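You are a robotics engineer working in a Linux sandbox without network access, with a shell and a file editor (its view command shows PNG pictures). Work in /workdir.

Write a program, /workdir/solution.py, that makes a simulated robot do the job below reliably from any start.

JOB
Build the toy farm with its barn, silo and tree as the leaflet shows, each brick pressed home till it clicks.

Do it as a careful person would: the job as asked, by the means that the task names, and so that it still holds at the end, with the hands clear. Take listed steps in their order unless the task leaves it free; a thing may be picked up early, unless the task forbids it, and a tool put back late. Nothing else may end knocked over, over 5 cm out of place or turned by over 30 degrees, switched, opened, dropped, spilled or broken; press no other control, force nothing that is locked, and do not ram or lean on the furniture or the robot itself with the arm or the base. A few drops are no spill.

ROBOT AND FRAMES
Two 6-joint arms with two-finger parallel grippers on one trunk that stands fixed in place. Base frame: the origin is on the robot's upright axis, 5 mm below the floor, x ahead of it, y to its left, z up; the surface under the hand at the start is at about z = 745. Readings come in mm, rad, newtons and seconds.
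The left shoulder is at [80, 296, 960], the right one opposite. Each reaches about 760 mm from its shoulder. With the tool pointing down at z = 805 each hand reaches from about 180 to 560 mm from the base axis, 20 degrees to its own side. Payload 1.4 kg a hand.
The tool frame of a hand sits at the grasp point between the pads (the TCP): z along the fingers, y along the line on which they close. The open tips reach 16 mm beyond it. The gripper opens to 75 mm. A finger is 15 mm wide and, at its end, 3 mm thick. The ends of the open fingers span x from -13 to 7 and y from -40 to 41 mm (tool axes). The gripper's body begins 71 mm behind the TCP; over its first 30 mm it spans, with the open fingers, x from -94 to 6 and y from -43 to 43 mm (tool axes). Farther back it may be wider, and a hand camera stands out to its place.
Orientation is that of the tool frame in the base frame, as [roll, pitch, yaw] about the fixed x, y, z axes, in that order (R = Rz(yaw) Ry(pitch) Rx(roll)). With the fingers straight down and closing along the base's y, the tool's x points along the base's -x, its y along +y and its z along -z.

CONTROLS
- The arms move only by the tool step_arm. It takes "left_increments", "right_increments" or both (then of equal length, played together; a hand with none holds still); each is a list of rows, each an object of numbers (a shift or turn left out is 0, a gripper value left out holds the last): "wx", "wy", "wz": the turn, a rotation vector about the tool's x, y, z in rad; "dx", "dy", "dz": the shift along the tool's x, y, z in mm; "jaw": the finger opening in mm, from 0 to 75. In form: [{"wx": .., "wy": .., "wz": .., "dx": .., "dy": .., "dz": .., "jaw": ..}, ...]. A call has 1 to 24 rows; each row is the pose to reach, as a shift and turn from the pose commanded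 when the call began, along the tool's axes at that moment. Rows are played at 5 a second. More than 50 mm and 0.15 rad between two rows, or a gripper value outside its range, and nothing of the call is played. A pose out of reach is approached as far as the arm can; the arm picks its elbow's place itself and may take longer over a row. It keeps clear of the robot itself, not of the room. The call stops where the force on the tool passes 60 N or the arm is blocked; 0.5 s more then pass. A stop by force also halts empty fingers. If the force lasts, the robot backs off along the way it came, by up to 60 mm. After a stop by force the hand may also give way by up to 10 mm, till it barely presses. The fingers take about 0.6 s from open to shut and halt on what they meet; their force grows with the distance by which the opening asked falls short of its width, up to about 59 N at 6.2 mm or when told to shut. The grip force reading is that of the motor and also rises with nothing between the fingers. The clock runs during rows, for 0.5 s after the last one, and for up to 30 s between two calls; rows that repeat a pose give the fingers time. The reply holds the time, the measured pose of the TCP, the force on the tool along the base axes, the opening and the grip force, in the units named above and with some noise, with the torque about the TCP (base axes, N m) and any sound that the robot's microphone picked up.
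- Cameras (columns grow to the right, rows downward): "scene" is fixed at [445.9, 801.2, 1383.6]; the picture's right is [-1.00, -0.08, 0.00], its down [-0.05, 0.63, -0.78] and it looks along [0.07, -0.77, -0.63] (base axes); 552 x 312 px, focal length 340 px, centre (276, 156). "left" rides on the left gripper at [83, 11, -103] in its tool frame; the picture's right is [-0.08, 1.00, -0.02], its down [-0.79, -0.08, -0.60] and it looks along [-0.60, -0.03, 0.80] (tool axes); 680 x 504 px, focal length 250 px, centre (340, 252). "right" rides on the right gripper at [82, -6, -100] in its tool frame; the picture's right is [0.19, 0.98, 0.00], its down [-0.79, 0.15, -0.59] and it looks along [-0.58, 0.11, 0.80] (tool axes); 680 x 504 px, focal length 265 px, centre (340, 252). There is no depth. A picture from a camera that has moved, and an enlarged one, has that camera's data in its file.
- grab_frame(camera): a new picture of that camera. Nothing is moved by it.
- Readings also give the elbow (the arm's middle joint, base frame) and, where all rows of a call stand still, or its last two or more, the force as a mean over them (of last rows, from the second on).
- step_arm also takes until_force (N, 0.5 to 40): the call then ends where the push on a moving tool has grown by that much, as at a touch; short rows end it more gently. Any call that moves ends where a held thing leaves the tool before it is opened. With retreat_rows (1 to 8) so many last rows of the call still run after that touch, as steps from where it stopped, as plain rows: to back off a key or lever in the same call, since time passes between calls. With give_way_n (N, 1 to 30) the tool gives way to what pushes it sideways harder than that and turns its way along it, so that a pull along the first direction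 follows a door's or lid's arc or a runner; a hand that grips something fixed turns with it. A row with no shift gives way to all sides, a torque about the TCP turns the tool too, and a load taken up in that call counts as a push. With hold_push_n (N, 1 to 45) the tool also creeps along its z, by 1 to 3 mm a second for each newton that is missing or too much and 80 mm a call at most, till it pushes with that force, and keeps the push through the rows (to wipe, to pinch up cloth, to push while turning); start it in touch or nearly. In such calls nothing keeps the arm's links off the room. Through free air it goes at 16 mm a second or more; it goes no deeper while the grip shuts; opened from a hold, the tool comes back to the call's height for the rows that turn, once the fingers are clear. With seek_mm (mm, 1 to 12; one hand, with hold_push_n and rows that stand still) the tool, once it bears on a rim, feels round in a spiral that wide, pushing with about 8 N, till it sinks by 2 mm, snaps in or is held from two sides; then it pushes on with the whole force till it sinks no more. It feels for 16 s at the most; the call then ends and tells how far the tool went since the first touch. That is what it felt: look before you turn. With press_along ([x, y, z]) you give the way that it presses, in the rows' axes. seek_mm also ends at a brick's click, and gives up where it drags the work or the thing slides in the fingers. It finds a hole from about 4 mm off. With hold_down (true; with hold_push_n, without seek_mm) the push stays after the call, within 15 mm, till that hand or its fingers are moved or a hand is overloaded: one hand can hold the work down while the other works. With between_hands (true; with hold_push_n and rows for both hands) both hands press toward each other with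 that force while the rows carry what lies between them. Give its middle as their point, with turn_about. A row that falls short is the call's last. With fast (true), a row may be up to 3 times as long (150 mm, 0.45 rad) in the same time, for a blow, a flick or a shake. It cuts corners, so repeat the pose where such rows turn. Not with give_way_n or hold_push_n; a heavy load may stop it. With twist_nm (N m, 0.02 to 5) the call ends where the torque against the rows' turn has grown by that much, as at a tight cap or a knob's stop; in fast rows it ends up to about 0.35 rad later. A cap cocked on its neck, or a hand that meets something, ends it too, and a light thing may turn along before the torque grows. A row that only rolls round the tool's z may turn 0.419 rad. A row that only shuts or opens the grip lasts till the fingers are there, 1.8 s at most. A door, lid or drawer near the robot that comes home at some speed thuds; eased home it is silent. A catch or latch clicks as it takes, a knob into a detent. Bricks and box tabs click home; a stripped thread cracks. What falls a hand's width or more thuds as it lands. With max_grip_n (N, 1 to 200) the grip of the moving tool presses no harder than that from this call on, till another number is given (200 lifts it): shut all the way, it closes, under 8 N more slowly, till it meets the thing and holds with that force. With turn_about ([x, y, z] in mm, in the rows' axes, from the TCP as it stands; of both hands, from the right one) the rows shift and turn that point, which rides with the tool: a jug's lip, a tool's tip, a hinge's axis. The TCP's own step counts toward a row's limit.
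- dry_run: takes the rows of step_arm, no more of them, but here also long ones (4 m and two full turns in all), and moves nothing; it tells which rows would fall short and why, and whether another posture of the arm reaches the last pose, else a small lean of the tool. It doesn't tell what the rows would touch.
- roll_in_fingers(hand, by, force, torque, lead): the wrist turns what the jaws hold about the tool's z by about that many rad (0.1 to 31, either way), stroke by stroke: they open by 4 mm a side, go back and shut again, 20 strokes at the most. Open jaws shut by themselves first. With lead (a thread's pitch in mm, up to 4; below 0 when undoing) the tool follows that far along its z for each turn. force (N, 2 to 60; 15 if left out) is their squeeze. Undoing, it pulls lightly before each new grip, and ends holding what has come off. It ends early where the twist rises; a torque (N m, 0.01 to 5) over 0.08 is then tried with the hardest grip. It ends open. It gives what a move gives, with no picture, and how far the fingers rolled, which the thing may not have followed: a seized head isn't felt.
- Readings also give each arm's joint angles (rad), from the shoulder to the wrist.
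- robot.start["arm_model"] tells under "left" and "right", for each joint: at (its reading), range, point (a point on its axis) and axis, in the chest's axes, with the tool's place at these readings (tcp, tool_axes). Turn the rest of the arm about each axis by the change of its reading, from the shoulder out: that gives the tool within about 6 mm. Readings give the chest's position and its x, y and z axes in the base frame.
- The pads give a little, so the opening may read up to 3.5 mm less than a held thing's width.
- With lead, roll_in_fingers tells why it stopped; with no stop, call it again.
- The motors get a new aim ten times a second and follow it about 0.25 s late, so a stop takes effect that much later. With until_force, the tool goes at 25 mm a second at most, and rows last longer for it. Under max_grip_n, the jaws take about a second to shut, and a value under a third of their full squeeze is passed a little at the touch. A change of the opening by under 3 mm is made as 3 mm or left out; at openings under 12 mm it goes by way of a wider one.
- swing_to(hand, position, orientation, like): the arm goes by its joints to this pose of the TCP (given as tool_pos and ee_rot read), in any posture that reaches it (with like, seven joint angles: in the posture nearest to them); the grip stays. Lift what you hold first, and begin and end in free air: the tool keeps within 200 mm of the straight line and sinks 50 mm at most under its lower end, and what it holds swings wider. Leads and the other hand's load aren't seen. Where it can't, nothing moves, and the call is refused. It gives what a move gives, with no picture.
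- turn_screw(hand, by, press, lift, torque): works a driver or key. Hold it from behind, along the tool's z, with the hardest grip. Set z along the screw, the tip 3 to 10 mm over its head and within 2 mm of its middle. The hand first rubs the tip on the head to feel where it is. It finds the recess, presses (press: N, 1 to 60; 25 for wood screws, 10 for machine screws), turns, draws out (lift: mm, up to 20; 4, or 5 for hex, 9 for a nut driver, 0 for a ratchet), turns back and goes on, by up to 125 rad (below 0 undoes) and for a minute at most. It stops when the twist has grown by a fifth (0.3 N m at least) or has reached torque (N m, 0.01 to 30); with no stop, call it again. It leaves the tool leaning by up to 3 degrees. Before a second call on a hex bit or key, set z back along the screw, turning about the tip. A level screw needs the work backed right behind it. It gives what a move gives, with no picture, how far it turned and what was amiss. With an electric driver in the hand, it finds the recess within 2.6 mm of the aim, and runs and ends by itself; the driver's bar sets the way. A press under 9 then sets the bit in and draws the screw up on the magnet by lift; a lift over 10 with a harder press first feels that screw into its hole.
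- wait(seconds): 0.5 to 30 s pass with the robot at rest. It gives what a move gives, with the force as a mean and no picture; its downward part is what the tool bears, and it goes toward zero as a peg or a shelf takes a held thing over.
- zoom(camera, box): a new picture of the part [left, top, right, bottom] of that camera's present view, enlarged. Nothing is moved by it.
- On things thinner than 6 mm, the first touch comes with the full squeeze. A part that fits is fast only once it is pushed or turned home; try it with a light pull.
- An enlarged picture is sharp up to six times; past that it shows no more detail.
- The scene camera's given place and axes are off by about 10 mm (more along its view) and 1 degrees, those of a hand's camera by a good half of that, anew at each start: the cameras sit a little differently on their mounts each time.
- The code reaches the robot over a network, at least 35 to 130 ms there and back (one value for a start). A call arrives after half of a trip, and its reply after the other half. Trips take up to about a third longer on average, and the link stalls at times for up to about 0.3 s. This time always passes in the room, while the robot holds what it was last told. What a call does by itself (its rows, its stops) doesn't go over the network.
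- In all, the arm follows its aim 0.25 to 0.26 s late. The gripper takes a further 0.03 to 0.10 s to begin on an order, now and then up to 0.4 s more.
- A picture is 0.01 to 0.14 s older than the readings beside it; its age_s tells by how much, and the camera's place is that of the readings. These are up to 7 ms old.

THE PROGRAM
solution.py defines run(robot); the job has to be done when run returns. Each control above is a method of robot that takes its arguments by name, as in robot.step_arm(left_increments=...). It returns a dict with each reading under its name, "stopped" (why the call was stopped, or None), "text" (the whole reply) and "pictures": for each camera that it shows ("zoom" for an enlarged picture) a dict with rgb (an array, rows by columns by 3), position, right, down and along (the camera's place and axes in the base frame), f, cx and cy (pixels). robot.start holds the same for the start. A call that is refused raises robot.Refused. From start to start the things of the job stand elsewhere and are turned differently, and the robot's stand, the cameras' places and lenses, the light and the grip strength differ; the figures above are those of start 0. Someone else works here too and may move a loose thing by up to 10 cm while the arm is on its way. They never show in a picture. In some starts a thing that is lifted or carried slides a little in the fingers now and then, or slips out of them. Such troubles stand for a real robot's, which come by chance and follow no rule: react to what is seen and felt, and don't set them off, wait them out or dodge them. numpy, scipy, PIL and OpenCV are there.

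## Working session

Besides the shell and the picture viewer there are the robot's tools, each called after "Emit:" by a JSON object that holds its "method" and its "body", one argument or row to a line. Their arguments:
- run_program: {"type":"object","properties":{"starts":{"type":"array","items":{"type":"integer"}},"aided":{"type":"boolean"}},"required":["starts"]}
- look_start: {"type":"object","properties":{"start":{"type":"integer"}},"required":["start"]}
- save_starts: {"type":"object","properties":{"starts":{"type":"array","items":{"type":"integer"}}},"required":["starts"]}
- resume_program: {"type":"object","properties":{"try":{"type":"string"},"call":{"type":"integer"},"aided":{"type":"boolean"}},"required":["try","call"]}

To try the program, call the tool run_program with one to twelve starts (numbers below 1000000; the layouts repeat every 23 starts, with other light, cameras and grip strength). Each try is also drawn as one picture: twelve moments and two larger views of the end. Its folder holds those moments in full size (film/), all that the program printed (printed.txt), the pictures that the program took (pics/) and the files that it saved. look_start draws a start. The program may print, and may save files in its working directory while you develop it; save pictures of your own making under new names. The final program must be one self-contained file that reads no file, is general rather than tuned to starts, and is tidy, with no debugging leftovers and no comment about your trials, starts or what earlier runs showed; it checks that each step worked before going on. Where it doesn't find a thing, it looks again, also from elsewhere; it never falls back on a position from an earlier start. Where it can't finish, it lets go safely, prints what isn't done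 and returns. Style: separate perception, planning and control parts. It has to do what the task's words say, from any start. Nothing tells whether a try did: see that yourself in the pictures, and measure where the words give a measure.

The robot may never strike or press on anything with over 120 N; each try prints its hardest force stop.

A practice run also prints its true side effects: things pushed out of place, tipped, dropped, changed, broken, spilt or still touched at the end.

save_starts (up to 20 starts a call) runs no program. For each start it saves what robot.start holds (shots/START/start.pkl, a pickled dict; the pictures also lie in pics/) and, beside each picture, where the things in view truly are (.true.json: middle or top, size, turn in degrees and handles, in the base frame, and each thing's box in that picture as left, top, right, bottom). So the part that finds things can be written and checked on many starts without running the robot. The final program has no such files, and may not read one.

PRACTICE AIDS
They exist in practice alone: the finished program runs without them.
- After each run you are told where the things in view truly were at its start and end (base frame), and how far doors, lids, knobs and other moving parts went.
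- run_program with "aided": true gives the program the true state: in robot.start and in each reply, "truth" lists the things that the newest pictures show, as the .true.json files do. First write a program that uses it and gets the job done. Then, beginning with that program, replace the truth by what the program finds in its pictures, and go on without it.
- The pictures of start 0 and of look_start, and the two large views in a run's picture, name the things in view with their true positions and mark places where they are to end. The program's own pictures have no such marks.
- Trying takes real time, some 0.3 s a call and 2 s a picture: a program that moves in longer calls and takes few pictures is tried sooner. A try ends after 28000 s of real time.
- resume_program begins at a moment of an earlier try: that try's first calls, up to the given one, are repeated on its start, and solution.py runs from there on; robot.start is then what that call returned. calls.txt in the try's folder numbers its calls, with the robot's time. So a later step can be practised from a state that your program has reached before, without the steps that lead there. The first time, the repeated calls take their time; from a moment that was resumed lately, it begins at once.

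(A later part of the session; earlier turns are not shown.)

View /workdir/runs/039_start158/film.png

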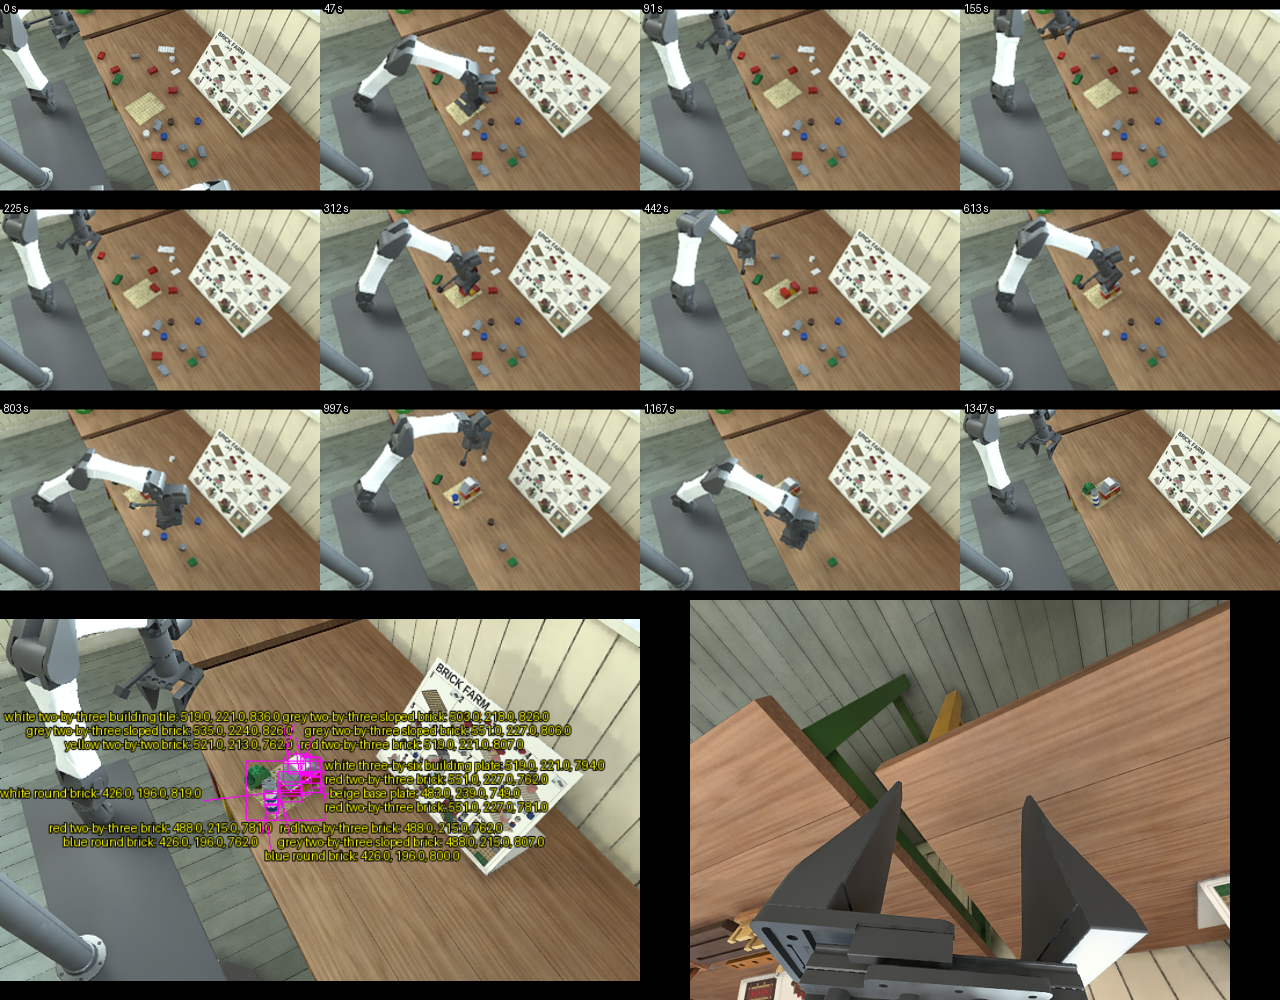

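```bash
cd /workdir && for f in runs/0[23]*/trace.txt; do awk -v n=$(echo $f | cut -d/ -f2) '/\] DRAG/{d=$0} /drag contact/{c=$0} /drag end/{sub(/^\[[0-9]+ [0-9]+s\] DRAG/,"",d); sub(/.*drag contact/,"",c); sub(/.*drag end/,"",$0); print n, d, "| C", c, "| E", $0}' $f; done | sed 's/  */ /g;s/\[ /[/g' | cut -c1-230
```

```text
021_start51 white plate left [723.6 291. 751.8] [-173.5 2.3 0. ] [0.6 -0. -0.8] | C [-0.1 -3.5 -0. -0.1 -0.7 -0.4] [3.5 -0.2 6.6] | E [1.3 -1.9 -2.4 0.1 -0.3 0.3] [4.7 -0.9 -0.7]
021_start51 grey slope right [666.5 -291.1 757.1] [-100.1 -59.8 0. ] [0.4 0. -0.9] | C [-2.3 -0.5 -0.5 0.1 0.4 -0.2] [-5. 0.1 6.3] | E [4.4 4.5 1.5 0.5 -0.6 0.5] [4.6 1.4 1.4]
021_start51 grey slope right [670.9 -489.1 757.3] [-149.4 5.7 0. ] [0.5 -0.2 -0.8] | C [-0.1 -0.5 0.4 0. -0.3 -0.2] [-3.1 1.1 5.4] | E [-12.7 7.5 -20.6 1.9 3.4 0. ] [4.4 0.3 -0.6]
021_start51 white round left [676.9 37.8 756.9] [-165.9 70.5 0. ] [0.7 -0.3 -0.7] | C [-0.8 -0.7 -1.5 0.1 -0.3 -0.1] [-2.2 -0.5 5.5] | E [3.3 -0.6 -0.2 -0. -0.9 0.5] [3.7 -1.2 1.6]
021_start53 red brick right [613.4 96.7 752.5] [-121.1 -147.6 0. ] [0.6 0.4 -0.7] | C [-0.5 -2.4 -1.4 -0.3 0.3 0.1] [-1.5 -0.8 5.2] | E [2.9 2.8 -0. 0.7 -0.7 0.2] [2.6 2.7 1.1]
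021_start53 grey slope right [605.5 -213.2 753.4] [-61.7 -9.8 0. ] [0.3 0.1 -0.9] | C [-0. 0.7 -0.6 -0.2 -0.2 0.3] [-0.6 -0.3 4.8] | E [5.9 -0.2 1.1 0.2 -1.3 -0.3] [4.7 0.4 1.6]
021_start54 grey slope left [588.5 107.4 747.8] [-68.4 24.9 0. ] [0.3 -0.1 -0.9] | C [-1.1 1.1 0. -0. 0.4 0.2] [2.1 -1.7 7.2] | E [7.5 -3. 0.9 -0.5 -1.5 -0.3] [4. -1.7 1.7]
021_start55 grey slope right [551.9 -38.2 755.1] [-59.2 -31.5 0. ] [0.3 0.2 -0.9] | C [-0.7 0.3 -0.9 -0. -0. 0.2] [-4.2 -1.5 3.6] | E [6.1 3.2 0.5 0.7 -1.4 -0.2] [3.6 2.2 2.1]
021_start55 grey slope left [633. 140.6 754.9] [-26.2 101.5 0. ] [0.4 -0.1 -0.9] | C [1.2 -0.2 -0.4 0. -0.2 -0.1] [-1.2 -0.2 4.7] | E [1.6 -4. -0. -0.7 -0.4 -0.6] [6. -1.5 1.3]
021_start55 grey slope left [610.1 234.4 755.3] [-39.6 50.4 0. ] [0.3 -0. -0.9] | C [-1.1 -0.3 -0.9 0.2 0.3 -0.1] [-2.1 0.1 6.2] | E [3.4 -2.7 0. -0.6 -0.7 -0.1] [4.3 -0.4 0.7]
021_start55 green brick right [722.2 -189.3 754.1] [-178.8 -29.9 0. ] [0.6 0.1 -0.8] | C [-0.3 -0. 0. -0.2 0.1 0.1] [3.8 0.5 5.2] | E [3.5 -0.3 -0.3 -0. -0.7 -0.1] [3.1 0.1 0.6]
021_start56 grey slope right [679.7 -61.5 753.1] [-70.6 -159. 0. ] [0.6 0.2 -0.8] | C [-1.2 -2. -5. 0. 0.6 -0.2] [-2.6 -2.5 4.8] | E [-1.4 4.2 -3.4 0.8 0.1 0.7] [2.7 0.9 0.9]
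021_start56 green brick right [713.6 -276.2 753. ] [-163.9 -6. 0. ] [0.6 0. -0.8] | C [-1.3 -1.3 -1.9 0.3 0.2 -0.1] [0. 0.2 3.7] | E [0.6 0.1 -2. 0.1 -0.2 0.1] [3.4 0.4 1.1]
025_start100 grey slope left [589.2 108.6 748.1] [-68.5 24.8 0. ] [0.3 -0.1 -0.9] | C [-1. 1.4 -0.1 -0. 0.2 0.4] [2.5 -1.6 5.1] | E [2.3 -1. -2.6 -0.2 -0.5 -0.2] [5.1 -1.9 1.1]
025_start101 grey slope right [551.6 -38.6 754. ] [-58.9 -31.4 0. ] [0.3 0.2 -0.9] | C [-2.4 -0.1 -0.5 -0.3 0.3 0.3] [4.9 1.6 5.1] | E [6.1 2.9 0.6 0.9 -1.2 -0. ] [3.7 2.1 1.7]
025_start101 grey slope left [630.2 141.4 753.5] [-25.4 98.5 0. ] [0.3 -0.1 -0.9] | C [0.5 -0.7 0.1 -0. -0.3 -0.1] [2.1 -0.6 6.4] | E [1.8 -5.3 0.9 -0.6 -0.7 -0.3] [5.9 -2.2 2.7]
025_start101 grey slope left [608.3 232.4 753.4] [-38.4 49.1 0. ] [0.3 -0. -0.9] | C [-0.4 -0.9 0.2 -0. 0.3 -0.1] [0.1 -0.2 5.9] | E [4.3 -4.6 1.1 -0.6 -0.8 -0.1] [4.8 -0.8 2.7]
025_start101 green brick right [723.6 -188.4 752.8] [-180.3 -30.4 0. ] [0.7 0.1 -0.7] | C [0.3 -1.8 -0.1 0.2 0.3 -0.2] [2.1 0.2 3.7] | E [5.4 2.6 0.9 0.3 -0.9 0.2] [2.6 0.8 1.2]
025_start102 grey slope right [678.9 -61.7 753.2] [-70.4 -158.4 0. ] [0.6 0.2 -0.8] | C [-0.9 1.1 -1.7 -0.2 0.3 0.1] [0.5 -0.5 4.9] | E [0.1 4.8 -2.1 0.7 -0.1 0.6] [2.7 1.4 0.8]
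025_start102 green brick right [712.6 -276.6 753. ] [-163. -5.8 0. ] [0.6 0. -0.8] | C [-2.9 -1.4 -3.5 -0.3 0.5 -0. ] [-6.1 -0.1 6.7] | E [1.9 -3.5 -1.9 -0.4 -0.5 -0.2] [3.5 1.5 0.7]
025_start106 grey slope left [701.5 338.8 748.7] [-152.4 -9.2 0. ] [0.6 0. -0.8] | C [-1.3 2.5 -0.3 -0.1 0.2 0.1] [-0.9 1.1 4.4] | E [0.3 -1.8 -2. -0.3 -0.4 -0.2] [2.9 -0.5 1.8]
025_start106 white tile left [687. 214.1 742. ] [-141.5 19.4 0. ] [0.5 -0.1 -0.9] | C [-1.3 1.5 -0.2 -0.1 0.2 0.1] [1.4 -0.6 4. ] | E [5.4 -3.1 0.2 -0.5 -0.7 -0.1] [3.7 -0.6 0.8]
025_start107 white plate left [662.8 106.7 751.4] [-120.4 77.5 0. ] [0.5 -0.2 -0.9] | C [-1.2 0.4 0.6 -0.2 0.3 0.2] [0.7 -0.5 5.6] | E [2.4 -3.6 -1.6 -0.2 -0.4 -0.7] [3.1 -2.6 1.4]
025_start108 white plate left [674.5 198.5 743.3] [-84.4 -102.7 0. ] [0.5 -0.1 -0.9] | C [-1.5 1.4 -0.6 0.1 0.4 0.1] [0.3 -0.1 5.4] | E [3.5 2.2 0.2 -0. -0.7 0.3] [4.7 -0.6 2.3]
025_start108 white plate left [598.4 98.1 742.6] [-13.9 84. 0. ] [0.3 -0.1 -0.9] | C [-0.7 0.1 -0.4 0. -0.1 0.2] [-6.4 3.3 5.8] | E [3.1 -4.2 0.2 -0.2 -1. -0.4] [3.4 -0.7 1.7]
025_start108 white plate left [591. 173.1 742.5] [-11.7 19.1 0. ] [0.3 -0.1 -0.9] | C [0.4 0.2 0.5 -0.2 -0.2 0.1] [-1.3 0.8 4.5] | E [5.2 -3.6 1.2 -0.1 -1.3 -0.5] [6.8 -2.2 2.4]
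025_start108 white plate right [586.6 187. 743.2] [44.2 -195.1 0. ] [0.6 0.6 -0.6] | C [-1.9 0.2 -2.2 -0.2 0.3 0. ] [2.6 1.6 3. ] | E [-1.9 3.6 -2. 0.6 -0.2 0.5] [3.6 2.5 2.4]
025_start108 white plate left [630.3 -2.9 742.2] [-151.9 35.1 0. ] [0.5 -0.3 -0.8] | C [-1. -0.8 -0.1 -0.1 -0.2 0.1] [-0.5 0. 4.2] | E [1.8 -0.8 -0.2 -0.3 -0.4 -0. ] [0.3 0.4 3.2]
025_start108 green brick right [622.9 -103.9 749. ] [-46.1 -95.4 0. ] [0.4 0.1 -0.9] | C [-2. 1.3 -1.6 -0.1 0.3 0.1] [-5.1 -0.6 4.6] | E [3. 4.2 -1.7 0.7 -0.5 0.4] [2.9 0.3 2.6]
025_start109 red brick right [631.1 -52.7 751.8] [-121.4 -52.6 0. ] [0.5 0.2 -0.9] | C [1.1 -0.4 -0.9 0.1 -0.2 0.1] [0.5 -0.1 5.7] | E [3.6 -1.1 -0.9 0. -0.8 -0.2] [4. 1.6 0.4]
025_start109 grey slope left [699.9 452.9 750.4] [-47.8 -160.8 0. ] [0.6 0.1 -0.8] | C [-0.6 0.4 0.1 -0.3 -0.2 0.3] [-8.8 -1.3 6.4] | E [2.9 5.2 1.1 0.7 -0.9 0.7] [2.3 0.4 3.7]
025_start109 grey slope right [658.6 9.1 751.6] [-135.8 -123.6 0. ] [0.6 0.3 -0.8] | C [0.7 -0.5 0.4 -0. -0.1 0.1] [3.4 0.8 3.9] | E [1.7 2.3 0.4 0.4 -0.4 -0.1] [2.9 1.2 1.1]
025_start110 blue round right [641.1 -3.3 741.8] [-144.8 -73.9 0. ] [0.5 0.3 -0.8] | C [0.3 0.7 0.7 -0. -0.2 0.2] [1.4 0.3 4. ] | E [2.6 1.6 0.2 0. -0.4 -0.2] [3.6 1.7 1.4]
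027_start100 grey slope left [589.2 108.5 748. ] [-68.6 24.8 0. ] [0.3 -0.1 -0.9] | C [-1.3 1. -0.6 0.2 0.3 0.2] [-1. -0.2 5.1] | E [4.5 -2.9 -1.9 -0.4 -0.9 -0.1] [5.1 -2.3 1.5]
027_start109 red brick right [630.1 -54.2 751. ] [-120.1 -51.8 0. ] [0.5 0.2 -0.9] | C [-0.5 0.2 -0.1 -0.2 0. 0.2] [0.7 0. 4.6] | E [4.2 -1.1 -0.1 -0. -0.4 -0.2] [4.6 1.8 -0.4]
027_start109 grey slope left [700.1 452.6 751. ] [-48. -160.9 0. ] [0.6 0.1 -0.8] | C [-1.1 -0.7 -0.4 -0.1 0.1 0.2] [-8.1 -0.8 6.6] | E [0.5 3.2 0.4 0.6 -0.7 0.3] [0.9 1.6 2.2]
027_start109 grey slope right [657.2 9.2 751.5] [-134.8 -123. 0. ] [0.6 0.3 -0.8] | C [0.8 -3.8 -0.9 -0.3 0.2 0. ] [-4. -2.5 5.4] | E [2.7 0.1 0.3 0.4 -0.9 -0.1] [3.3 2. 0.7]
027_start53 red brick right [614.8 96. 753.5] [-121.9 -148. 0. ] [0.6 0.4 -0.7] | C [-1.7 -2.7 -3.5 -0.5 0.7 -0.1] [-7.4 -3.7 7.2] | E [2.3 2.1 -0.2 0.3 -0.2 0.1] [0.8 2.1 1.5]
027_start53 grey slope right [605.5 -212.3 753.6] [-61.7 -9.9 0. ] [0.3 0.1 -0.9] | C [-1.9 0.2 -1.7 -0.3 0.3 0.2] [1.2 0.1 5.2] | E [5. 0.1 0.8 0.1 -0.8 -0.3] [5.5 1.1 1.5]
027_start63 red brick right [630.7 -53.6 750.7] [-120.9 -52.2 0. ] [0.5 0.2 -0.9] | C [0.4 0.9 0.4 -0. -0.1 -0. ] [0.3 0.6 5.1] | E [5.5 2.7 -0. 0.2 -0.9 -0.2] [4.2 2.2 1.2]
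027_start63 grey slope left [700. 451. 749.8] [-48.2 -160.5 0. ] [0.6 0.1 -0.8] | C [2.6 1.1 1.4 0. -0.6 0.1] [4.9 0.2 4.4] | E [2.7 3.6 1.6 0.5 -0.7 0.4] [6. 0.4 1.9]
027_start63 grey slope right [657.5 8.1 750.4] [-134.9 -122.6 0. ] [0.6 0.3 -0.8] | C [2.1 -1.3 1. 0.2 -0.5 -0. ] [-0.9 -1.5 5.7] | E [3.9 0.7 1.5 0.5 -0.9 0.1] [3. 1.2 2.1]
028_start116 white plate left [678.5 347. 747.3] [-84.8 -98.7 0. ] [0.5 0. -0.9] | C [-1.7 1.1 -1.4 -0.2 0.3 0.3] [-1.6 0.9 4.5] | E [-0.3 2.4 -4.6 0. 0.1 0.2] [4.1 -0.4 2.3]
029_start120 white plate left [725. 291.1 749.8] [-175. 2.3 0. ] [0.6 -0. -0.8] | C [-0.7 -2.2 2.4 0.1 -0.1 -0.5] [2.3 0.2 4.6] | E [3.2 0.6 -1.1 0.4 -0.6 0.2] [3.6 -0.2 1.2]
029_start121 green brick right [715.4 -105.9 766.8] [-170. 92.3 0. ] [0.7 0.2 -0.7] | C [-14.9 -2.3 -31.1 -1.3 4.1 0.2] [3.4 0.4 -0.6] | E [-16.2 -9.5 -31.6 -2.8 4.5 0.4] [3.3 1.6 -1. ]
029_start121 green brick right [736.6 -101.9 763.7] [-191.9 -56.2 0. ] [0.8 0.2 -0.6] | C [0.2 1.8 1.1 -0.3 -0.4 0.3] [-5.2 -1.4 4.6] | E [-15.3 -3.4 -28.3 -1.8 5.2 -0. ] [2.4 0.8 0.3]
029_start121 green brick right [739.7 -94.4 761.9] [-191.4 -57.9 0. ] [0.8 0.2 -0.6] | C [-0.2 2.8 2.9 0.1 -0.7 0.3] [2. 0.9 3.6] | E [-17.6 -4.9 -30.6 -2. 5.4 -0.3] [1.8 0.3 -2.7]
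029_start121 green brick right [749.9 -91.7 763.6] [-191.5 -57.8 0. ] [0.8 0.3 -0.5] | C [-0.5 1.3 0.7 0. 0.1 0. ] [-6.9 -2.2 4.8] | E [-17.4 -4.7 -32.7 -2.1 5.7 -0.3] [1.2 1.9 -2.1]
029_start122 red brick right [613.9 94.7 752.6] [-121.1 -146.8 0. ] [0.6 0.4 -0.7] | C [-1.6 -1.7 -3.3 -0.2 0.3 -0.2] [-5.4 -3.7 5.5] | E [1. 2.5 -0.5 0.5 -0.2 0.1] [2.3 2.7 0.6]
029_start122 grey slope right [604.8 -214.2 753.5] [-60.9 -9.6 0. ] [0.3 0.1 -0.9] | C [-2. 1.8 -1.5 -0.2 0.2 0.1] [-5.8 -1. 6.3] | E [10.4 2. 1.1 0.3 -2.2 -0.3] [3.9 1.7 1.7]
029_start123 grey slope left [589.9 107.9 748. ] [-69.3 25.1 0. ] [0.3 -0.1 -0.9] | C [-1.3 1.8 -1.6 0.1 0.4 0.3] [-2.4 0.5 4.7] | E [5.2 -1.4 -0.2 -0.5 -1. -0.1] [5. -1.8 0.6]
031_start120 white plate left [724.7 289.7 750.5] [-174.6 2.7 0. ] [0.6 -0. -0.8] | C [0.8 -2.2 -0.4 -0. -0.2 -0.4] [0.1 0.6 5.2] | E [1.1 0.3 -1.6 0. -0.4 0.1] [3.7 -0.6 0.9]
031_start120 white plate left [505.5 -84.3 762.2] [-23.7 55.1 -0.1] [0.2 -0.4 -0.9] | C [-0.4 0.3 0.2 0.1 0.1 -0.1] [-1. 1.2 5.4] | E [2.3 -3.4 0.7 -0.6 -1. -0.3] [3.4 -4.2 1.8]
031_start120 white plate left [487.5 -32.4 761.6] [-29.6 52.2 0. ] [0.2 -0.3 -0.9] | C [0.6 -0.1 -0.6 -0.2 -0.4 -0.3] [-7.2 4.3 5.1] | E [3.8 -2.9 -0.6 -0.8 -1. -0.2] [4.2 -2.4 2.5]
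031_start120 white plate left [460.4 10.3 761.7] [-35.2 48.6 -0.1] [0.2 -0.3 -0.9] | C [-2.2 -0.4 -0.2 0.3 0.1 -0.1] [2.9 -0.6 4.9] | E [3.3 -3.9 -0.2 -0.8 -0.5 0.1] [3.7 -1.9 0.7]
031_start120 white plate left [428.6 54.9 761.7] [-25.9 33. 0. ] [0.2 -0.3 -0.9] | C [-1.3 0.4 -0.5 0.4 0.2 -0.1] [0.3 -0.5 6.2] | E [3.5 -2.2 -0.1 -0.5 -0.9 -0. ] [4.9 -2.4 0.7]
031_start120 white plate left [406.2 85.8 761.7] [-25.6 54.3 0.1] [0.2 -0.3 -0.9] | C [-0.3 -0.3 -0.3 0.4 0.1 -0.1] [-0.6 -0.5 5.4] | E [5.2 -2.2 -0.2 -0.5 -0.7 -0.3] [2. -1.7 1.4]
031_start120 white plate left [390.6 137.7 761.9] [1.6 60. -0. ] [0.2 -0.2 -0.9] | C [-1.3 -1. -0.3 0.1 0.1 0. ] [0.4 0.5 6.5] | E [0.5 -5.6 -0.8 -1.2 -0.2 -0. ] [2.4 -1.8 1.3]
031_start120 white plate left [392.7 192. 761.9] [0.9 42. 0. ] [0.2 -0.2 -0.9] | C [-0.7 -0.1 -1.1 0.4 0.2 -0.2] [0.1 0.3 6.9] | E [1.5 -4.4 -1.3 -0.8 -0.3 -0.4] [-2. -0.9 4.2]
031_start120 white plate left [395.2 229.6 761.9] [1.1 60. -0. ] [0.2 -0.2 -0.9] | C [-1.4 -0.2 -1.4 0. 0.4 -0.1] [-1.7 0.9 6.1] | E [1.1 -4.1 -1.6 -1.1 0.2 -0.3] [-2.1 -1.8 3.4]
031_start120 white plate left [397.4 285.5 761.9] [0.5 24. 0. ] [0.2 -0.2 -0.9] | C [-1.2 0.3 -1.5 0.2 0.5 -0. ] [-0.3 0.9 7. ] | E [0.4 -5.7 -1.9 -1.4 0.1 -0.1] [-1.3 -2.4 3.8]
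031_start120 white plate left [398.2 303.9 761.9] [0.5 24. -0. ] [0.2 -0.2 -0.9] | C [-1.8 -0.4 -1.7 0.2 0.4 0.1] [-1.8 -0.1 6.3] | E [-1.5 -2.1 -3.8 -0.5 0.3 -0.4] [-0.8 -1.5 2.9]
031_start120 white plate left [420.6 317.4 761.1] [-15.9 18. 0. ] [0.2 -0.3 -0.9] | C [-0.9 -0.7 -0.6 0.2 0.4 0. ] [-0.3 0.2 6.3] | E [3.5 -3.6 -0.1 -0.9 -0.7 -0.3] [3.8 -0.4 2.6]
031_start122 red brick right [614.3 95.9 752.9] [-121.6 -147.7 0. ] [0.6 0.4 -0.7] | C [0.5 -1.3 -1.4 -0. -0. -0.2] [-4.1 -3.1 5. ] | E [-0. 1.8 -0.8 0.5 -0.1 0.2] [3.8 2.8 0.6]
031_start122 grey slope right [605.8 -213.9 755.6] [-61.9 -9.8 0. ] [0.3 0.1 -0.9] | C [-1.9 1.6 -1.6 -0.1 0.4 0.2] [2. 0.2 4.3] | E [9.3 1.7 0.2 0.4 -2.1 -0.3] [5.1 -0.1 1.8]
031_start123 grey slope left [589.3 107.9 747.6] [-68.7 24.9 0. ] [0.3 -0.1 -0.9] | C [-1.8 -0.8 -0.7 0.3 0.1 -0.1] [-1.6 0.8 7.8] | E [6.1 -2.6 0.2 -0.5 -1.4 0. ] [4.7 -2.7 1.5]
034_start137 grey slope right [563.2 -131.7 756.4] [-38.6 -12.9 0. ] [0.3 0.1 -0.9] | C [-3.2 -0.2 -1.7 -0.3 0.4 0.2] [-0.9 0. 6.9] | E [6.6 2.1 -0.4 0.5 -1.4 -0. ] [4.9 1.6 1.8]
034_start138 white tile left [702.6 387.3 749.1] [-156.9 -21.4 0. ] [0.6 0.1 -0.8] | C [-1.4 -1.1 -2. 0.2 0.1 -0.1] [0.4 -1.1 4.1] | E [3.4 1.1 -0.4 0.4 -1.1 0.2] [0.8 0. 2.5]
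034_start138 white round left [712.2 307.1 753.4] [-162.1 -1.8 0. ] [0.6 0. -0.8] | C [-3. -2.5 -2.7 0.2 0.5 -0.3] [-3.1 -0.2 5.1] | E [3. -0.2 -2.1 0.2 -0.1 0.1] [2.8 -0.9 2.1]
034_start139 white plate left [676.8 349.3 745.3] [-83.6 -98.1 0. ] [0.5 0. -0.9] | C [1.1 1.3 -0.1 -0.1 -0. 0.1] [-0.8 0.5 4.3] | E [4.5 4.8 -2.4 0.4 -0.5 0.6] [3.2 -0.3 1.9]
034_start139 red brick left [671.8 123.9 753.3] [-101.8 105.7 0. ] [0.6 -0.2 -0.8] | C [-4.3 0.7 -4.1 -0. 0.7 0.1] [-1.3 1.1 4.6] | E [-1.2 -3.5 -3.3 -0.2 0.7 -0.3] [3.6 -1.8 1.4]
034_start139 grey slope left [767.8 222.4 751.5] [-198.8 21.8 0. ] [0.8 -0.1 -0.6] | C [-1. 1.7 -0.3 -0.2 0.2 0.2] [-10.5 2.6 7.4] | E [-11.3 1.4 -19.5 -0.1 3.5 -0. ] [2.9 0.2 -0.3]
034_start139 grey slope left [766.1 223.1 751.2] [-198.8 21.7 0. ] [0.8 -0.1 -0.6] | C [-0.7 2.3 0.7 -0.4 -0.2 0.2] [0.7 0.3 4.4] | E [-11.5 1.5 -19.5 -0. 3.7 -0. ] [2.3 0.6 -1.4]
034_start139 grey slope left [765.2 222.3 752.4] [-198.8 21.9 0. ] [0.8 -0.1 -0.6] | C [-0.9 2.9 -0.7 -0.3 0.1 0.4] [-0.3 1. 4.4] | E [-11.1 1.8 -20.6 -0.1 3.6 0.1] [3. 0.1 -1. ]
034_start139 grey slope left [761.9 222.4 753.1] [-198.8 22. 0. ] [0.8 -0.1 -0.6] | C [-1.9 1.7 -1.6 -0.3 0.7 0.2] [-4. 0.9 4.4] | E [-13.1 3.2 -21.2 -0.1 4.4 -0. ] [3.2 0. -1.8]
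034_start139 grey slope left [748.9 223.3 751.7] [-198.8 22.2 0. ] [0.7 -0.1 -0.7] | C [-0.7 1.1 -0.8 -0.3 0. 0.2] [-8.1 1.1 6.1] | E [-12.3 2.5 -20. -0.1 3.7 0.1] [2.6 0.2 -1.9]
034_start139 grey slope left [736.8 228.4 751.7] [-189.7 20.1 0. ] [0.7 -0.1 -0.7] | C [-1.2 2.4 -0.6 -0.3 0.5 0.3] [-1.6 -0.2 5.1] | E [-12.1 1.4 -20.1 -0.2 4. -0.1] [1.8 0.8 -1.8]
034_start139 grey slope left [717.5 219.6 759.3] [-171.3 21. 0. ] [0.6 -0.1 -0.8] | C [0.5 0. -1.2 0.1 0. 0.3] [2.4 -0.4 3.4] | E [2. -1. 0.3 -0.7 -0.7 -0.3] [4.1 -0.5 0. ]
034_start140 grey slope left [717.9 330.9 737.5] [-160.8 -51.3 0. ] [0.6 0. -0.8] | C [0.1 -0.6 -0.9 0.3 0.2 -0.3] [-9.6 -1.9 8.1] | E [-13.8 1.5 -18.1 0.6 3.3 -0.1] [4.2 -0.2 -2.6]
034_start141 white round left [762.3 395.9 749.8] [-198.2 -27.1 0. ] [0.8 0.1 -0.6] | C [-1.5 -2.5 -1.2 0.1 0.4 -0.2] [2.2 0. 3.4] | E [-11.6 -2.3 -19.7 -0.4 4.1 0.3] [2.8 -0.1 -2.8]
034_start143 white plate left [724.1 291.2 751.9] [-174.1 2.3 0. ] [0.6 -0. -0.8] | C [-0.6 -0.4 -0. -0.1 -0. 0. ] [-5.1 -0.8 6.2] | E [1.2 1.7 -2.8 0.3 -0.2 0.2] [3.3 -0.2 1.9]
034_start143 red brick left [614.5 -79.8 755.8] [-78.7 164.1 0. ] [0.6 -0.4 -0.7] | C [1.8 -1.3 1.9 -0.5 -0.6 -0. ] [-6. 2.9 6.1] | E [3.1 -5.6 -0.7 -0.5 -0.5 -0.3] [3.6 -2.1 1. ]
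034_start143 grey slope right [666.8 -290.7 757.9] [-100.4 -60.1 0. ] [0.4 0. -0.9] | C [-0.9 0.4 -1.1 0.2 0.2 -0.1] [1.7 -0.1 4.6] | E [2.6 3.7 0.3 0.1 -0.7 0.6] [3.6 0.3 1.7]
034_start143 white round left [676.4 38.7 757.9] [-165.2 70. 0. ] [0.6 -0.3 -0.8] | C [-3.7 -2.8 -1.2 0.1 0.4 -0.2] [1.3 -0.7 4.1] | E [3.1 -1.9 -1.6 0. -0.3 0.1] [4.9 -1.3 -0.1]
034_start145 red brick right [614.5 95.5 753.2] [-121.5 -147.4 0. ] [0.6 0.4 -0.7] | C [0.3 -2.5 -1.6 -0.4 0.4 -0.3] [1.2 1.3 3.6] | E [1.1 2.2 -1.7 0.6 -0.4 -0. ] [2.3 3.1 1.7]
034_start145 grey slope right [605. -212.4 753.5] [-61.2 -9.8 0. ] [0.3 0.1 -0.9] | C [-1.8 0.6 -1.1 -0.2 0.2 0.2] [-3.2 -0.9 6.6] | E [6. 0.4 -1.1 0.3 -0.9 -0.2] [5.4 0.1 2.1]
034_start146 grey slope left [588.4 107.5 747.5] [-67.9 24.7 0. ] [0.3 -0.1 -0.9] | C [-1.5 -0.1 -0.1 0. 0. -0.2] [0.5 -0.2 5.7] | E [5. -1. 0.5 -0.2 -1.1 0.1] [3.4 -1.6 1.3]
034_start147 grey slope right [551.4 -38.8 753.8] [-58.7 -31.2 0. ] [0.3 0.2 -0.9] | C [-1.9 -1.5 -2.1 -0.4 0.3 -0.1] [-1.3 0.5 6.4] | E [5.8 4. -0.1 0.6 -1.2 0.1] [4.9 1.8 1.9]
034_start147 grey slope left [631.4 140.4 752.9] [-25.7 100.2 0. ] [0.3 -0.1 -0.9] | C [-2. -0.4 0.4 0.2 0.4 -0.1] [2.1 -0.9 4.8] | E [0.9 -6.3 0.4 -1. -0.5 -0.7] [4.3 -2. 1.1]
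034_start147 grey slope left [608.9 227.8 753.3] [-41.3 -17.1 0. ] [0.3 -0. -0.9] | C [-0.9 -0.6 0.1 0. 0.3 -0.1] [-0.2 -0.2 6.8] | E [-10.7 4.8 -16.2 0.6 2.7 0.2] [5.9 0.3 -0.9]
034_start147 green brick right [722.9 -188.8 753. ] [-179.6 -30.1 0. ] [0.7 0.1 -0.7] | C [-1.3 -0.4 -1.4 0.1 0.5 0. ] [-5.8 -1.2 5.1] | E [4.5 3.3 0.3 0.5 -0.8 0.5] [3.9 0.1 0.1]
034_start148 grey slope right [679.8 -59.3 751.9] [-70.6 -160. 0. ] [0.6 0.2 -0.8] | C [-0.2 -2.9 -4.3 0.3 0.5 -0.1] [0.5 0.1 3.1] | E [1.5 3.1 -2.7 0.5 -0.1 0.5] [3.7 1.6 1.6]
034_start148 green brick right [714. -275.2 751.9] [-164.4 -6.2 0. ] [0.6 0. -0.8] | C [-1.7 -0.5 -4.4 -0.1 0.4 -0.1] [-3.1 0.3 4.5] | E [0.8 -1.3 -1.8 -0.1 0.4 -0.5] [3.4 0. 0.4]
035_start144 green brick left [192.7 368.5 753.6] [80. 0. 0.] [-0.5 -0. -0.9] | C [2.7 -0.1 -3. -0.1 -0.4 -0.3] [-2.1 -1.2 4.4] | E [-0.8 0.4 -2.8 0.3 0.2 -0.1] [-3.4 0.4 2.7]
036_start144 green brick left [192.7 368.5 753.7] [80. 0. 0.] [-0.5 -0. -0.9] | C [2.1 -0.5 -3.2 -0. -0.3 -0. ] [-1.6 -1.2 5.9] | E [-0.8 0.7 -2.9 0.2 0.3 -0.3] [-3.5 0.5 4.5]
037_start144 green brick left [192.9 368.4 753.4] [80. 0. 0.] [-0.5 -0. -0.9] | C [2. -0.3 -2.8 -0.1 -0.3 -0.2] [-2.4 -1.3 4.1] | E [-1. 0.5 -2.9 0.2 0.4 -0.2] [-2.8 0. 2.6]
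038_start152 grey slope left [701. 338.8 748.9] [-151.6 -9.2 0. ] [0.6 0. -0.8] | C [-2.9 1.8 -0.5 -0.1 1.1 0.1] [-4.1 -0.7 5.5] | E [-15.8 0.2 -18.2 -0.5 4.1 -0.3] [3.6 0.4 -1.4]
038_start152 grey slope left [620.4 329.9 749.9] [-70.9 -3.8 0. ] [0.3 0. -0.9] | C [-1.5 0. -3.5 -0.3 0.6 0.1] [2.6 -0.7 7. ] | E [2.3 -1.2 -2.2 -0.2 -0.1 -0.1] [5.3 0.7 -0.1]
038_start152 white tile left [685.1 214.9 741.3] [-139.4 19. 0. ] [0.5 -0.1 -0.9] | C [-1.7 -0.3 0.1 -0.1 0.2 0.1] [-2.7 0.5 5.6] | E [7.3 -1.6 1.6 -0.6 -1.5 -0.1] [3.7 -1.1 1.5]
038_start153 white plate left [664.3 106.7 751.5] [-121.5 78.1 0. ] [0.5 -0.2 -0.8] | C [-0.6 0.4 0.4 0.1 0.4 0.3] [-0.7 0. 3.8] | E [1.7 -2.5 -0.8 -0. 0.1 -0.5] [3.5 -2.2 0.8]
038_start153 brown round right [702. -284.7 755.3] [-152. -3.6 0. ] [0.6 0. -0.8] | C [-0.4 2.8 -0.4 -0.1 -0.1 0.3] [-7.6 0.5 4.9] | E [5.5 -0.4 0.9 -0. -1.1 -0.2] [3.8 0.9 1.6]
038_start154 white plate left [674. 198.6 743. ] [-83.9 -102.2 0. ] [0.5 -0.1 -0.9] | C [-1.3 1. 0.6 0.1 0.3 0.2] [-5.6 1.6 8. ] | E [6.3 8.7 1.4 0.8 -1.3 1.4] [4.4 0. 2.2]
038_start154 white plate left [600.6 105.8 743.1] [-15. 82.9 0. ] [0.3 -0.1 -0.9] | C [-2.1 1.2 0.2 0.1 0.5 0.3] [-2.4 1.1 5.2] | E [4.1 -11.1 0.7 -1.1 -0.9 -1.4] [4.6 -2.7 1.5]
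038_start154 white plate right [591.2 170.4 743.2] [40. -196. 0.] [0.6 0.5 -0.6] | C [2.5 -1.8 0.3 -0.1 0.2 -0.3] [-1.5 -1. 4.8] | E [-1.7 11.3 0.6 0.9 -0.5 1.6] [2.6 3.3 1.4]
038_start154 white plate left [627.7 -8.7 743.4] [-151.7 36.5 0. ] [0.5 -0.3 -0.8] | C [-0.3 0.1 0.8 -0. 0.1 -0. ] [3. -1.7 4.8] | E [4.1 -2.3 -0.7 -0.7 -0.9 0.3] [3.5 -1.6 1.4]
038_start155 red brick right [631. -52.8 750.6] [-121.3 -52.6 0. ] [0.5 0.2 -0.9] | C [-0.8 0.2 -0.8 -0.1 0. 0.1] [-7.5 -2.3 6. ] | E [4.3 0.4 -0.5 0.2 -0.8 -0.2] [2.7 0.8 2.7]
038_start155 grey slope left [699.9 453.8 749.2] [-47.6 -161.1 0. ] [0.6 0.1 -0.8] | C [0.4 -0.3 1.4 -0.3 0.1 0.2] [0.7 -0.8 4.5] | E [-12.8 3.9 -20.3 0.1 2.7 0.2] [0.6 0.9 0. ]
038_start155 grey slope right [659. 8.8 750.2] [-136.1 -123.8 0. ] [0.6 0.3 -0.8] | C [1.2 -1.6 1.1 -0.2 -0. 0.1] [1.8 -0.8 3.8] | E [4.3 1.6 1.8 0.4 -0.8 0.1] [4.5 2.3 0.5]
038_start156 blue round right [640.7 -6. 740. ] [-143.6 -72.7 0. ] [0.5 0.3 -0.8] | C [-0.8 -0.1 1.7 -0.1 -0.1 -0. ] [-1.2 -1.3 5.2] | E [6.4 2.9 1.5 0.3 -1.2 -0.4] [3.5 2.1 2.5]
038_start158 white plate left [761.9 456.5 745.8] [-136.6 -30.5 0. ] [0.8 0.2 -0.6] | C [0.1 1.9 1.7 -0.1 -0.1 0.2] [1.4 0.4 3.4] | E [2.1 -0.7 0.8 0. -0.6 -0.2] [4.4 0.6 -0.2]
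038_start162 white plate left [678. 346.8 746.3] [-84.8 -98.6 0. ] [0.5 0. -0.9] | C [-0.5 0.4 -0.4 -0.1 0. 0.1] [-2.9 0.9 4.7] | E [0.4 1.8 -3. 0.3 0.1 0.3] [3.9 -0.5 0.9]
038_start162 red brick left [672.7 124.3 753.4] [-129.2 -71.6 0. ] [0.6 -0.2 -0.8] | C [-1.9 1.1 -1.8 0. 0.5 0.2] [-5.8 2.7 6.5] | E [1.3 4.6 -4. 0.6 0.1 0.7] [4. -1.5 0.8]
038_start162 grey slope left [769.3 222.8 752.2] [-125.3 155.9 0. ] [0.8 -0.1 -0.6] | C [0.2 -0.8 1.5 0. -0.2 -0. ] [0.3 -0.3 3.1] | E [1.9 -6.6 -0.3 -0.4 -0.5 -1.1] [3.3 0.3 0.9]
039_start158 red brick left [628.4 170.5 751.6] [-88.7 -27.4 0. ] [0.3 -0.1 -0.9] | C [-0.4 3.5 -0. -0.1 0.2 0.3] [3.2 -0.8 5. ] | E [1.6 1.6 -2.8 -0.1 -0. 0.1] [3.5 -1.3 1.3]
039_start158 white tile left [710.3 278.6 744.9] [-109.8 117.2 0. ] [0.6 -0. -0.8] | C [-1.7 -0.6 -0.1 0.1 0.4 -0.3] [-4.6 -1.2 5.9] | E [4.3 -7.6 1.2 -0.6 -0.9 -1. ] [5.2 -0.4 1.5]
039_start158 white round left [742.6 367.1 751.3] [-193.2 31.9 0. ] [0.7 0.1 -0.7] | C [0.8 1. 0.8 0.4 0.2 -0.1] [-0.7 -0.4 5.2] | E [-13.9 -1.8 -20.2 -0.2 3.8 0.2] [3.5 -0.4 -3. ]
039_start158 white round left [703.2 387.7 758. ] [-125.8 -97.4 0. ] [0.6 0.1 -0.8] | C [0. -1. 1.3 0.2 0. -0.2] [-6.1 -0.7 6.6] | E [-17.5 0.4 -21.2 0.4 4.2 -0.4] [1. 1. -0.2]
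```

```bash
cd /workdir && cat src/50_control.py
```

```text
# ======================================================================================
# Control
# ======================================================================================

JOINT_STIFFNESS = np.array([80e3, 80e3, 80e3, 10e3, 10e3, 10e3])
# The links bend too, which the readings do not show.
LINK_STIFFNESS = np.array([1000e3, 1000e3, 770e3, 260e3, 100e3, 100e3])
LONGEST_LEAD = 0.225
JOINT_FRICTION = np.array([4.5, 17, 6.5, 6.5, 6, 7]) / 1000
FINE_JOINTS = [1, 3, 4, 5]
SHOULDER = np.eye(6)[1]
WRIST_LEVERS = np.array([0, 0, 0, 260, 195])
READING_NOISE = np.array([0.15] * 3 + [1.5e-3] * 3 + [0.7e-3] * 6)
ROW_SHIFT, ROW_TURN, CALL_ROWS = 48.0, 0.145, 24
FULLY_OPEN = 75.0


class Setback(Exception):
    """A step did not work, but may be tried again."""


class BaseMoved(Setback):
    def __init__(self):
        super().__init__("the base plate is not where it was")


class Defeat(Exception):
    """The job cannot be finished."""


@dataclass
class Load:
    """A piece between the fingers, the grasp that took it, its pose in the grip frame, and the step it is for."""
    piece: Piece
    grasp: "Grasp"
    in_hand: np.ndarray
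    step: Step = None
    tries: int = 0
    on_studs: bool = False


class Arm:
    """One arm with its hand and camera.

    The joints are springs with friction, so each is sent past its goal by the friction that
    the readings have shown, and by the bend that a wanted force needs.
    """

    def __init__(self, robot, side, ear):
        self.robot, self.side, self.ear = robot, side, ear
        self.linkage = Linkage(robot.start, side)
        self.calibration = Calibration(self.linkage)
        self.friction = JOINT_FRICTION.copy()
        self.droop, self.slack, self.flex = np.zeros((3, 6))
        self.angles = self.load = None
        self._read(robot.start)
        self.goal = self.angles
        self.lens = robot.start["pictures"][side]
        camera = pose(np.stack([self.lens[axis] for axis in ("right", "down", "along")], 1), self.lens["position"])
        self.mount = twist_pose(pose_twist(inverse(self.linkage.forward(self.angles)) @ camera))
        self.relax()

    @property
    def grip(self):
        return self.calibration.grip(self.angles - self.flex, self.slack)

    @property
    def carried(self):
        """The pose of the piece in the hand."""
        return self.grip @ self.load.in_hand

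    @property
    def empty(self):
        return self.opening < 2.5

    def _call(self, control, **arguments):
        try:
            reply = getattr(self.robot, control)(**arguments)
        except self.robot.Refused as refusal:
            raise Setback(f"the {self.side} arm was refused: {refusal}") from refusal
        self.ear.listen(reply["text"])
        return reply

    def _read(self, reply):
        def reading(name):
            return np.array(reply[f"{self.side}_{name}"], float)

        coarse = reading("joint angles")[JOINTS]
        grip = pose(Rotation.from_euler("xyz", reading("ee_rot")).as_matrix(), reading("tool_pos")) @ inverse(TO_TOOL)
        levers = np.vstack([self.linkage.levers(coarse), np.eye(6)]) / READING_NOISE[:, None]
        missed = np.r_[pose_gap(self.linkage.forward(coarse), grip), np.zeros(6)] / READING_NOISE
        angles = coarse + np.linalg.lstsq(levers, missed, rcond=None)[0]
        if self.angles is not None:
            self.slack = (self.slack + (angles - self.angles) / 0.002).clip(-1, 1)
        self.angles, self.opening, self.force = angles, float(reading("opening")), reading("ft_force")

    def relax(self):
        """Makes the pose in which the arm stands its commanded pose."""
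        self.aim, self.flex = self.angles - self.flex + self.droop, np.zeros(6)
        tool = self.linkage.forward(self.aim) @ TO_TOOL
        for _ in range(3):
            reply = self._call("swing_to", hand=self.side, position=tool[:3, 3].tolist(),
                               orientation=Rotation.from_matrix(tool[:3, :3]).as_euler("xyz").tolist())
            self._read(reply)
            if not reply["stopped"]:
                break

    def _in_rows(self, start, end):
        """The way between two sets of angles, in steps that each fit into a row."""
        for count in itertools.count(2):
            path = np.linspace(start, end, count)
            tools = self.linkage.forward(path) @ TO_TOOL
            gaps = np.array([pose_gap(*pair) for pair in zip(tools, tools[1:])])
            if norm(gaps[:, :3]).max() < ROW_SHIFT and norm(gaps[:, 3:]).max() < ROW_TURN:
                return list(path[1:])

    def _play(self, aims, jaw=None, jaw_row=0):
        """Sends the joints through a list of commanded angles."""
        path = [self.aim]
        for aim in self.linkage.within_limits(aims):
            path += self._in_rows(path[-1], aim)
        for first in range(0, len(path) - 1, CALL_ROWS):
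            part = np.array(path[first:first + CALL_ROWS + 1])
            origin, *tools = self.linkage.forward(part) @ TO_TOOL
            rows = [dict(zip(("dx", "dy", "dz", "wx", "wy", "wz"), pose_twist(inverse(origin) @ tool).tolist()))
                    for tool in tools]
            if jaw is not None:
                rows[jaw_row]["jaw"] = float(jaw)
            reply = self._call("step_arm", **{f"{self.side}_increments": rows})
            self._read(reply)
            self.aim = part[-1]
            if reply["stopped"] or "out of reach" in reply["text"]:
                self.relax()
                raise Setback(f"the {self.side} arm did not get there: {reply['stopped'] or 'out of reach'}")

    def follow(self, path, jaw=None, decided=False):
        """Moves through joint angles in free air, and learns from how the joints come to rest."""
        steps = np.diff(np.vstack([self.angles, path]), axis=0)
        senses = np.sign(steps) if decided else (steps / 0.002).clip(-1, 1)
        before, self.goal = self.angles, path[-1]
        self._play(path + self.droop + self.friction * senses, jaw)
        sense = np.where(decided & (senses[-1] == 0), np.sign(self.angles - before), senses[-1])
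        telling = (np.abs(sense) == 1) & ((self.angles - before) * sense > 0.002)
        surprise = telling * (self.aim - self.angles - self.droop - self.friction * sense).clip(-0.008, 0.008)
        self.droop = self.droop + 0.25 * surprise
        self.friction = (self.friction + 0.12 * surprise * sense).clip(0.5 * JOINT_FRICTION, 2 * JOINT_FRICTION)

    def line_to(self, grip, stride=15.0):
        """Joint angles along the straight way to a grip frame, slowing toward its end."""
        start = self.grip
        gap = pose_gap(start, grip)
        count = int(max(norm(gap[:3]) / stride, norm(gap[3:]) / 0.1)) + 1
        shares = 1 - np.linspace(1, 0, count + 1)[1:] ** 1.4
        grips = [pose(rotation(gap[3:] * share) @ start[:3, :3], start[:3, 3] + gap[:3] * share) for share in shares]
        return self.calibration.angles(np.array(grips), self.angles, self.slack)

    def move(self, grip, jaw=None):
        self.follow(self.line_to(grip), jaw)

    def settle(self, grip, level, upright, tries=6):
        """Moves until the readings are within so many mm of a grip frame, sideways and in height."""
        for _ in range(tries):
            gap = pose_gap(self.grip, grip)
            SHOW('    settle', TW(gap), self.friction * 1000, self.droop * 1000)  #DBG
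            if norm(gap[:2]) < level and abs(gap[2]) < upright and norm(gap[3:]) < level * DEG:
                break
            self.move(grip)

    def _effects(self, point):
        """For each joint, how a point of the hand shifts and how the hand's heading turns, per rad."""
        levers = self.calibration.levers(self.angles)
        return np.c_[levers[:3].T + np.cross(levers[3:].T, self.grip[:3, :3] @ point), levers[5]]

    def _to_land(self, grip, point):
        """The turns of the shoulder and the wrist that bring a point of the hand, and its heading, to a grip frame."""
        wanted = np.r_[apply(grip, point) - apply(self.grip, point), pose_gap(self.grip, grip)[5]]
        turns = np.zeros(6)
        turns[FINE_JOINTS] = np.linalg.solve(self._effects(point)[FINE_JOINTS].T, wanted)
        return turns

    def slant(self, point):
        """How a point of the hand moves for each mm that the shoulder lowers it."""
        shift = SHOULDER @ self._effects(point)[:, :3]
        return shift / -shift[2]

    def line_up(self, grip, point, radius, within, tries=12):
        """Trims the wrist till the shoulder alone can land a load of some radius. Tells whether it already could.

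        A joint that is left alone is held by its friction, so this is finer than any move of the whole arm.
        """
        urge = np.zeros(6)
        for count in range(tries):
            turns, before = self._to_land(grip, point), self.angles
            amiss = np.abs(turns) * np.r_[WRIST_LEVERS, radius] > within + 0.02 * count
            SHOW('    line up', np.round(turns * np.r_[0, 400, WRIST_LEVERS[2:], radius], 2).tolist(), self.angles * 1000 % 100, self.friction * 1000, self.droop * 1000)  #DBG
            if not amiss.any():
                break
            self.follow([before + (turns + urge * np.sign(turns)) * amiss], decided=True)
            urge = (urge + 0.0015) * amiss * (np.abs(self.angles - before) < 0.0006)
        return count == 0

    def land(self, grip, point, force):
        """Lowers the hand onto what lies at a grip frame, and leans on it lightly. The wrist stays still if it can."""
        wrist = self._to_land(grip, point)
        wrist = wrist * (np.abs(wrist) * np.r_[WRIST_LEVERS, 0] > 0.6)
        turns = np.array([wrist + self._to_land(raised(grip, -depth), point) * SHOULDER for depth in (2.5, 4, 4, 4, 4)])
        torques = np.outer((0, 0, 0.4, 1, 1), self._torques(self.angles, apply(self.grip, point), force))
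        self._lean(self.angles + turns, np.sign(turns), torques)

    def hop(self, height):
        """Lifts the hand a little by the shoulder alone."""
        self.follow([self.angles + self._to_land(raised(self.grip, height), np.zeros(3)) * SHOULDER])

    def _torques(self, angles, point, force):
        """The joints' torques that press down at a point with a force, or with as much as they can."""
        torques = -self.linkage.levers(self.calibration.true_angles(angles), point)[2]
        return torques * min(force, LONGEST_LEAD / np.abs(torques / JOINT_STIFFNESS).max())

    def _lean(self, path, senses, torques):
        flexes = torques / LINK_STIFFNESS
        self.flex = flexes[-1]
        self._play(path + self.droop + self.friction * senses + flexes + torques / JOINT_STIFFNESS)

    def push(self, grips, forces, point):
        """Goes through grip frames and presses down with a force in each, at a point of the grip frame."""
        path = self.calibration.angles(np.array(grips), self.angles - self.flex, self.slack)
        torques = np.array([self._torques(angles, apply(grip, point), force)
                            for angles, grip, force in zip(path, grips, forces)])
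        steps = np.diff(np.vstack([self.angles, path + torques / LINK_STIFFNESS]), axis=0)
        self._lean(path, (steps / 0.002).clip(-1, 1), torques)

    def _gently_to(self, aim):
        """Commanded angles that change the push by a few newtons a row."""
        return np.linspace(self.aim, aim, int(np.abs(aim - self.aim).max() / 0.03) + 2)[1:]

    def _at_rest(self):
        return self.angles - self.flex + self.droop - 0.5 * self.friction * (self.flex / 0.002).clip(-1, 1)

    def ease(self, jaw=None):
        """Takes all push off the joints, and sets the fingers."""
        rest, self.flex = self._at_rest(), np.zeros(6)
        self._play(self._gently_to(rest), jaw)

    def release(self, jaw, point):
        """Opens the fingers just as the push at a point fades, so that they never pull at what they have pressed on."""
        free = self.angles - self.flex
        torques = self._torques(free, apply(self.grip, point), 7) * self.flex.any()
        flex = torques / LINK_STIFFNESS
        light = free + self.droop + flex + torques / JOINT_STIFFNESS - self.friction * (flex / 0.002).clip(-1, 1)
        rest, self.flex = self._at_rest(), np.zeros(6)
        self._play([*self._gently_to(light), light, rest], jaw, -1)

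    def set_fingers(self, jaw):
        self._play([self.aim], jaw)

    def frame_around(self, points, border=14):
        """The part of the camera's picture that holds the points."""
        local = apply(inverse(self.grip @ self.mount), points)
        size = np.array(self.lens["rgb"].shape[1::-1])
        pixels = local[:, :2] / local[:, 2:].clip(20) * self.lens["f"] + [self.lens["cx"], self.lens["cy"]]
        low, high = (pixels.min(0) - border).clip(0, size), (pixels.max(0) + border).clip(0, size)
        half = size / 2 * np.clip(((high - low) / size).max(), 0.27, 0.8)
        middle = ((low + high) / 2).clip(half, size - half)
        return np.r_[middle - half, middle + half]

    def take_picture(self, box):
        picture = self._call("zoom", camera=self.side, box=[float(edge) for edge in box])["pictures"]["zoom"]
        DBG('pic', side=self.side, pic=picture, q=self.angles, slack=self.slack, camera=self.grip @ self.mount, grip=self.grip, opening=self.opening)  #DBG
        return View(picture, self.grip @ self.mount)

    def look(self, points=None, box=None):
        """A view of some points, or of a part of the camera's picture, with the hand and its load left out."""
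        view = self.take_picture(self.frame_around(points) if box is None else box)
        view.cover_hand(self.grip, self.opening)
        if self.load:
            view.cover(apply(self.carried, self.load.piece.shape.outline), 4)
        return view

    def find_mount(self):
        """Works out from the sight of the open fingers where the camera really sits on the hand."""
        self.ease(FULLY_OPEN)
        view = self.take_picture(self.frame_around(apply(self.grip, [[0, -75, -8], [0, 75, -8]])))
        view.camera = inverse(TO_TOOL) @ self.mount
        fit = find_fingers(view, self.opening)
        if fit.outline > 0.55:
            self.mount = inverse(fit.place) @ view.camera
        DBG('mount', side=self.side, fit=fit.outline, place=fit.place, mount=self.mount)  #DBG
        return fit.outline > 0.55
```

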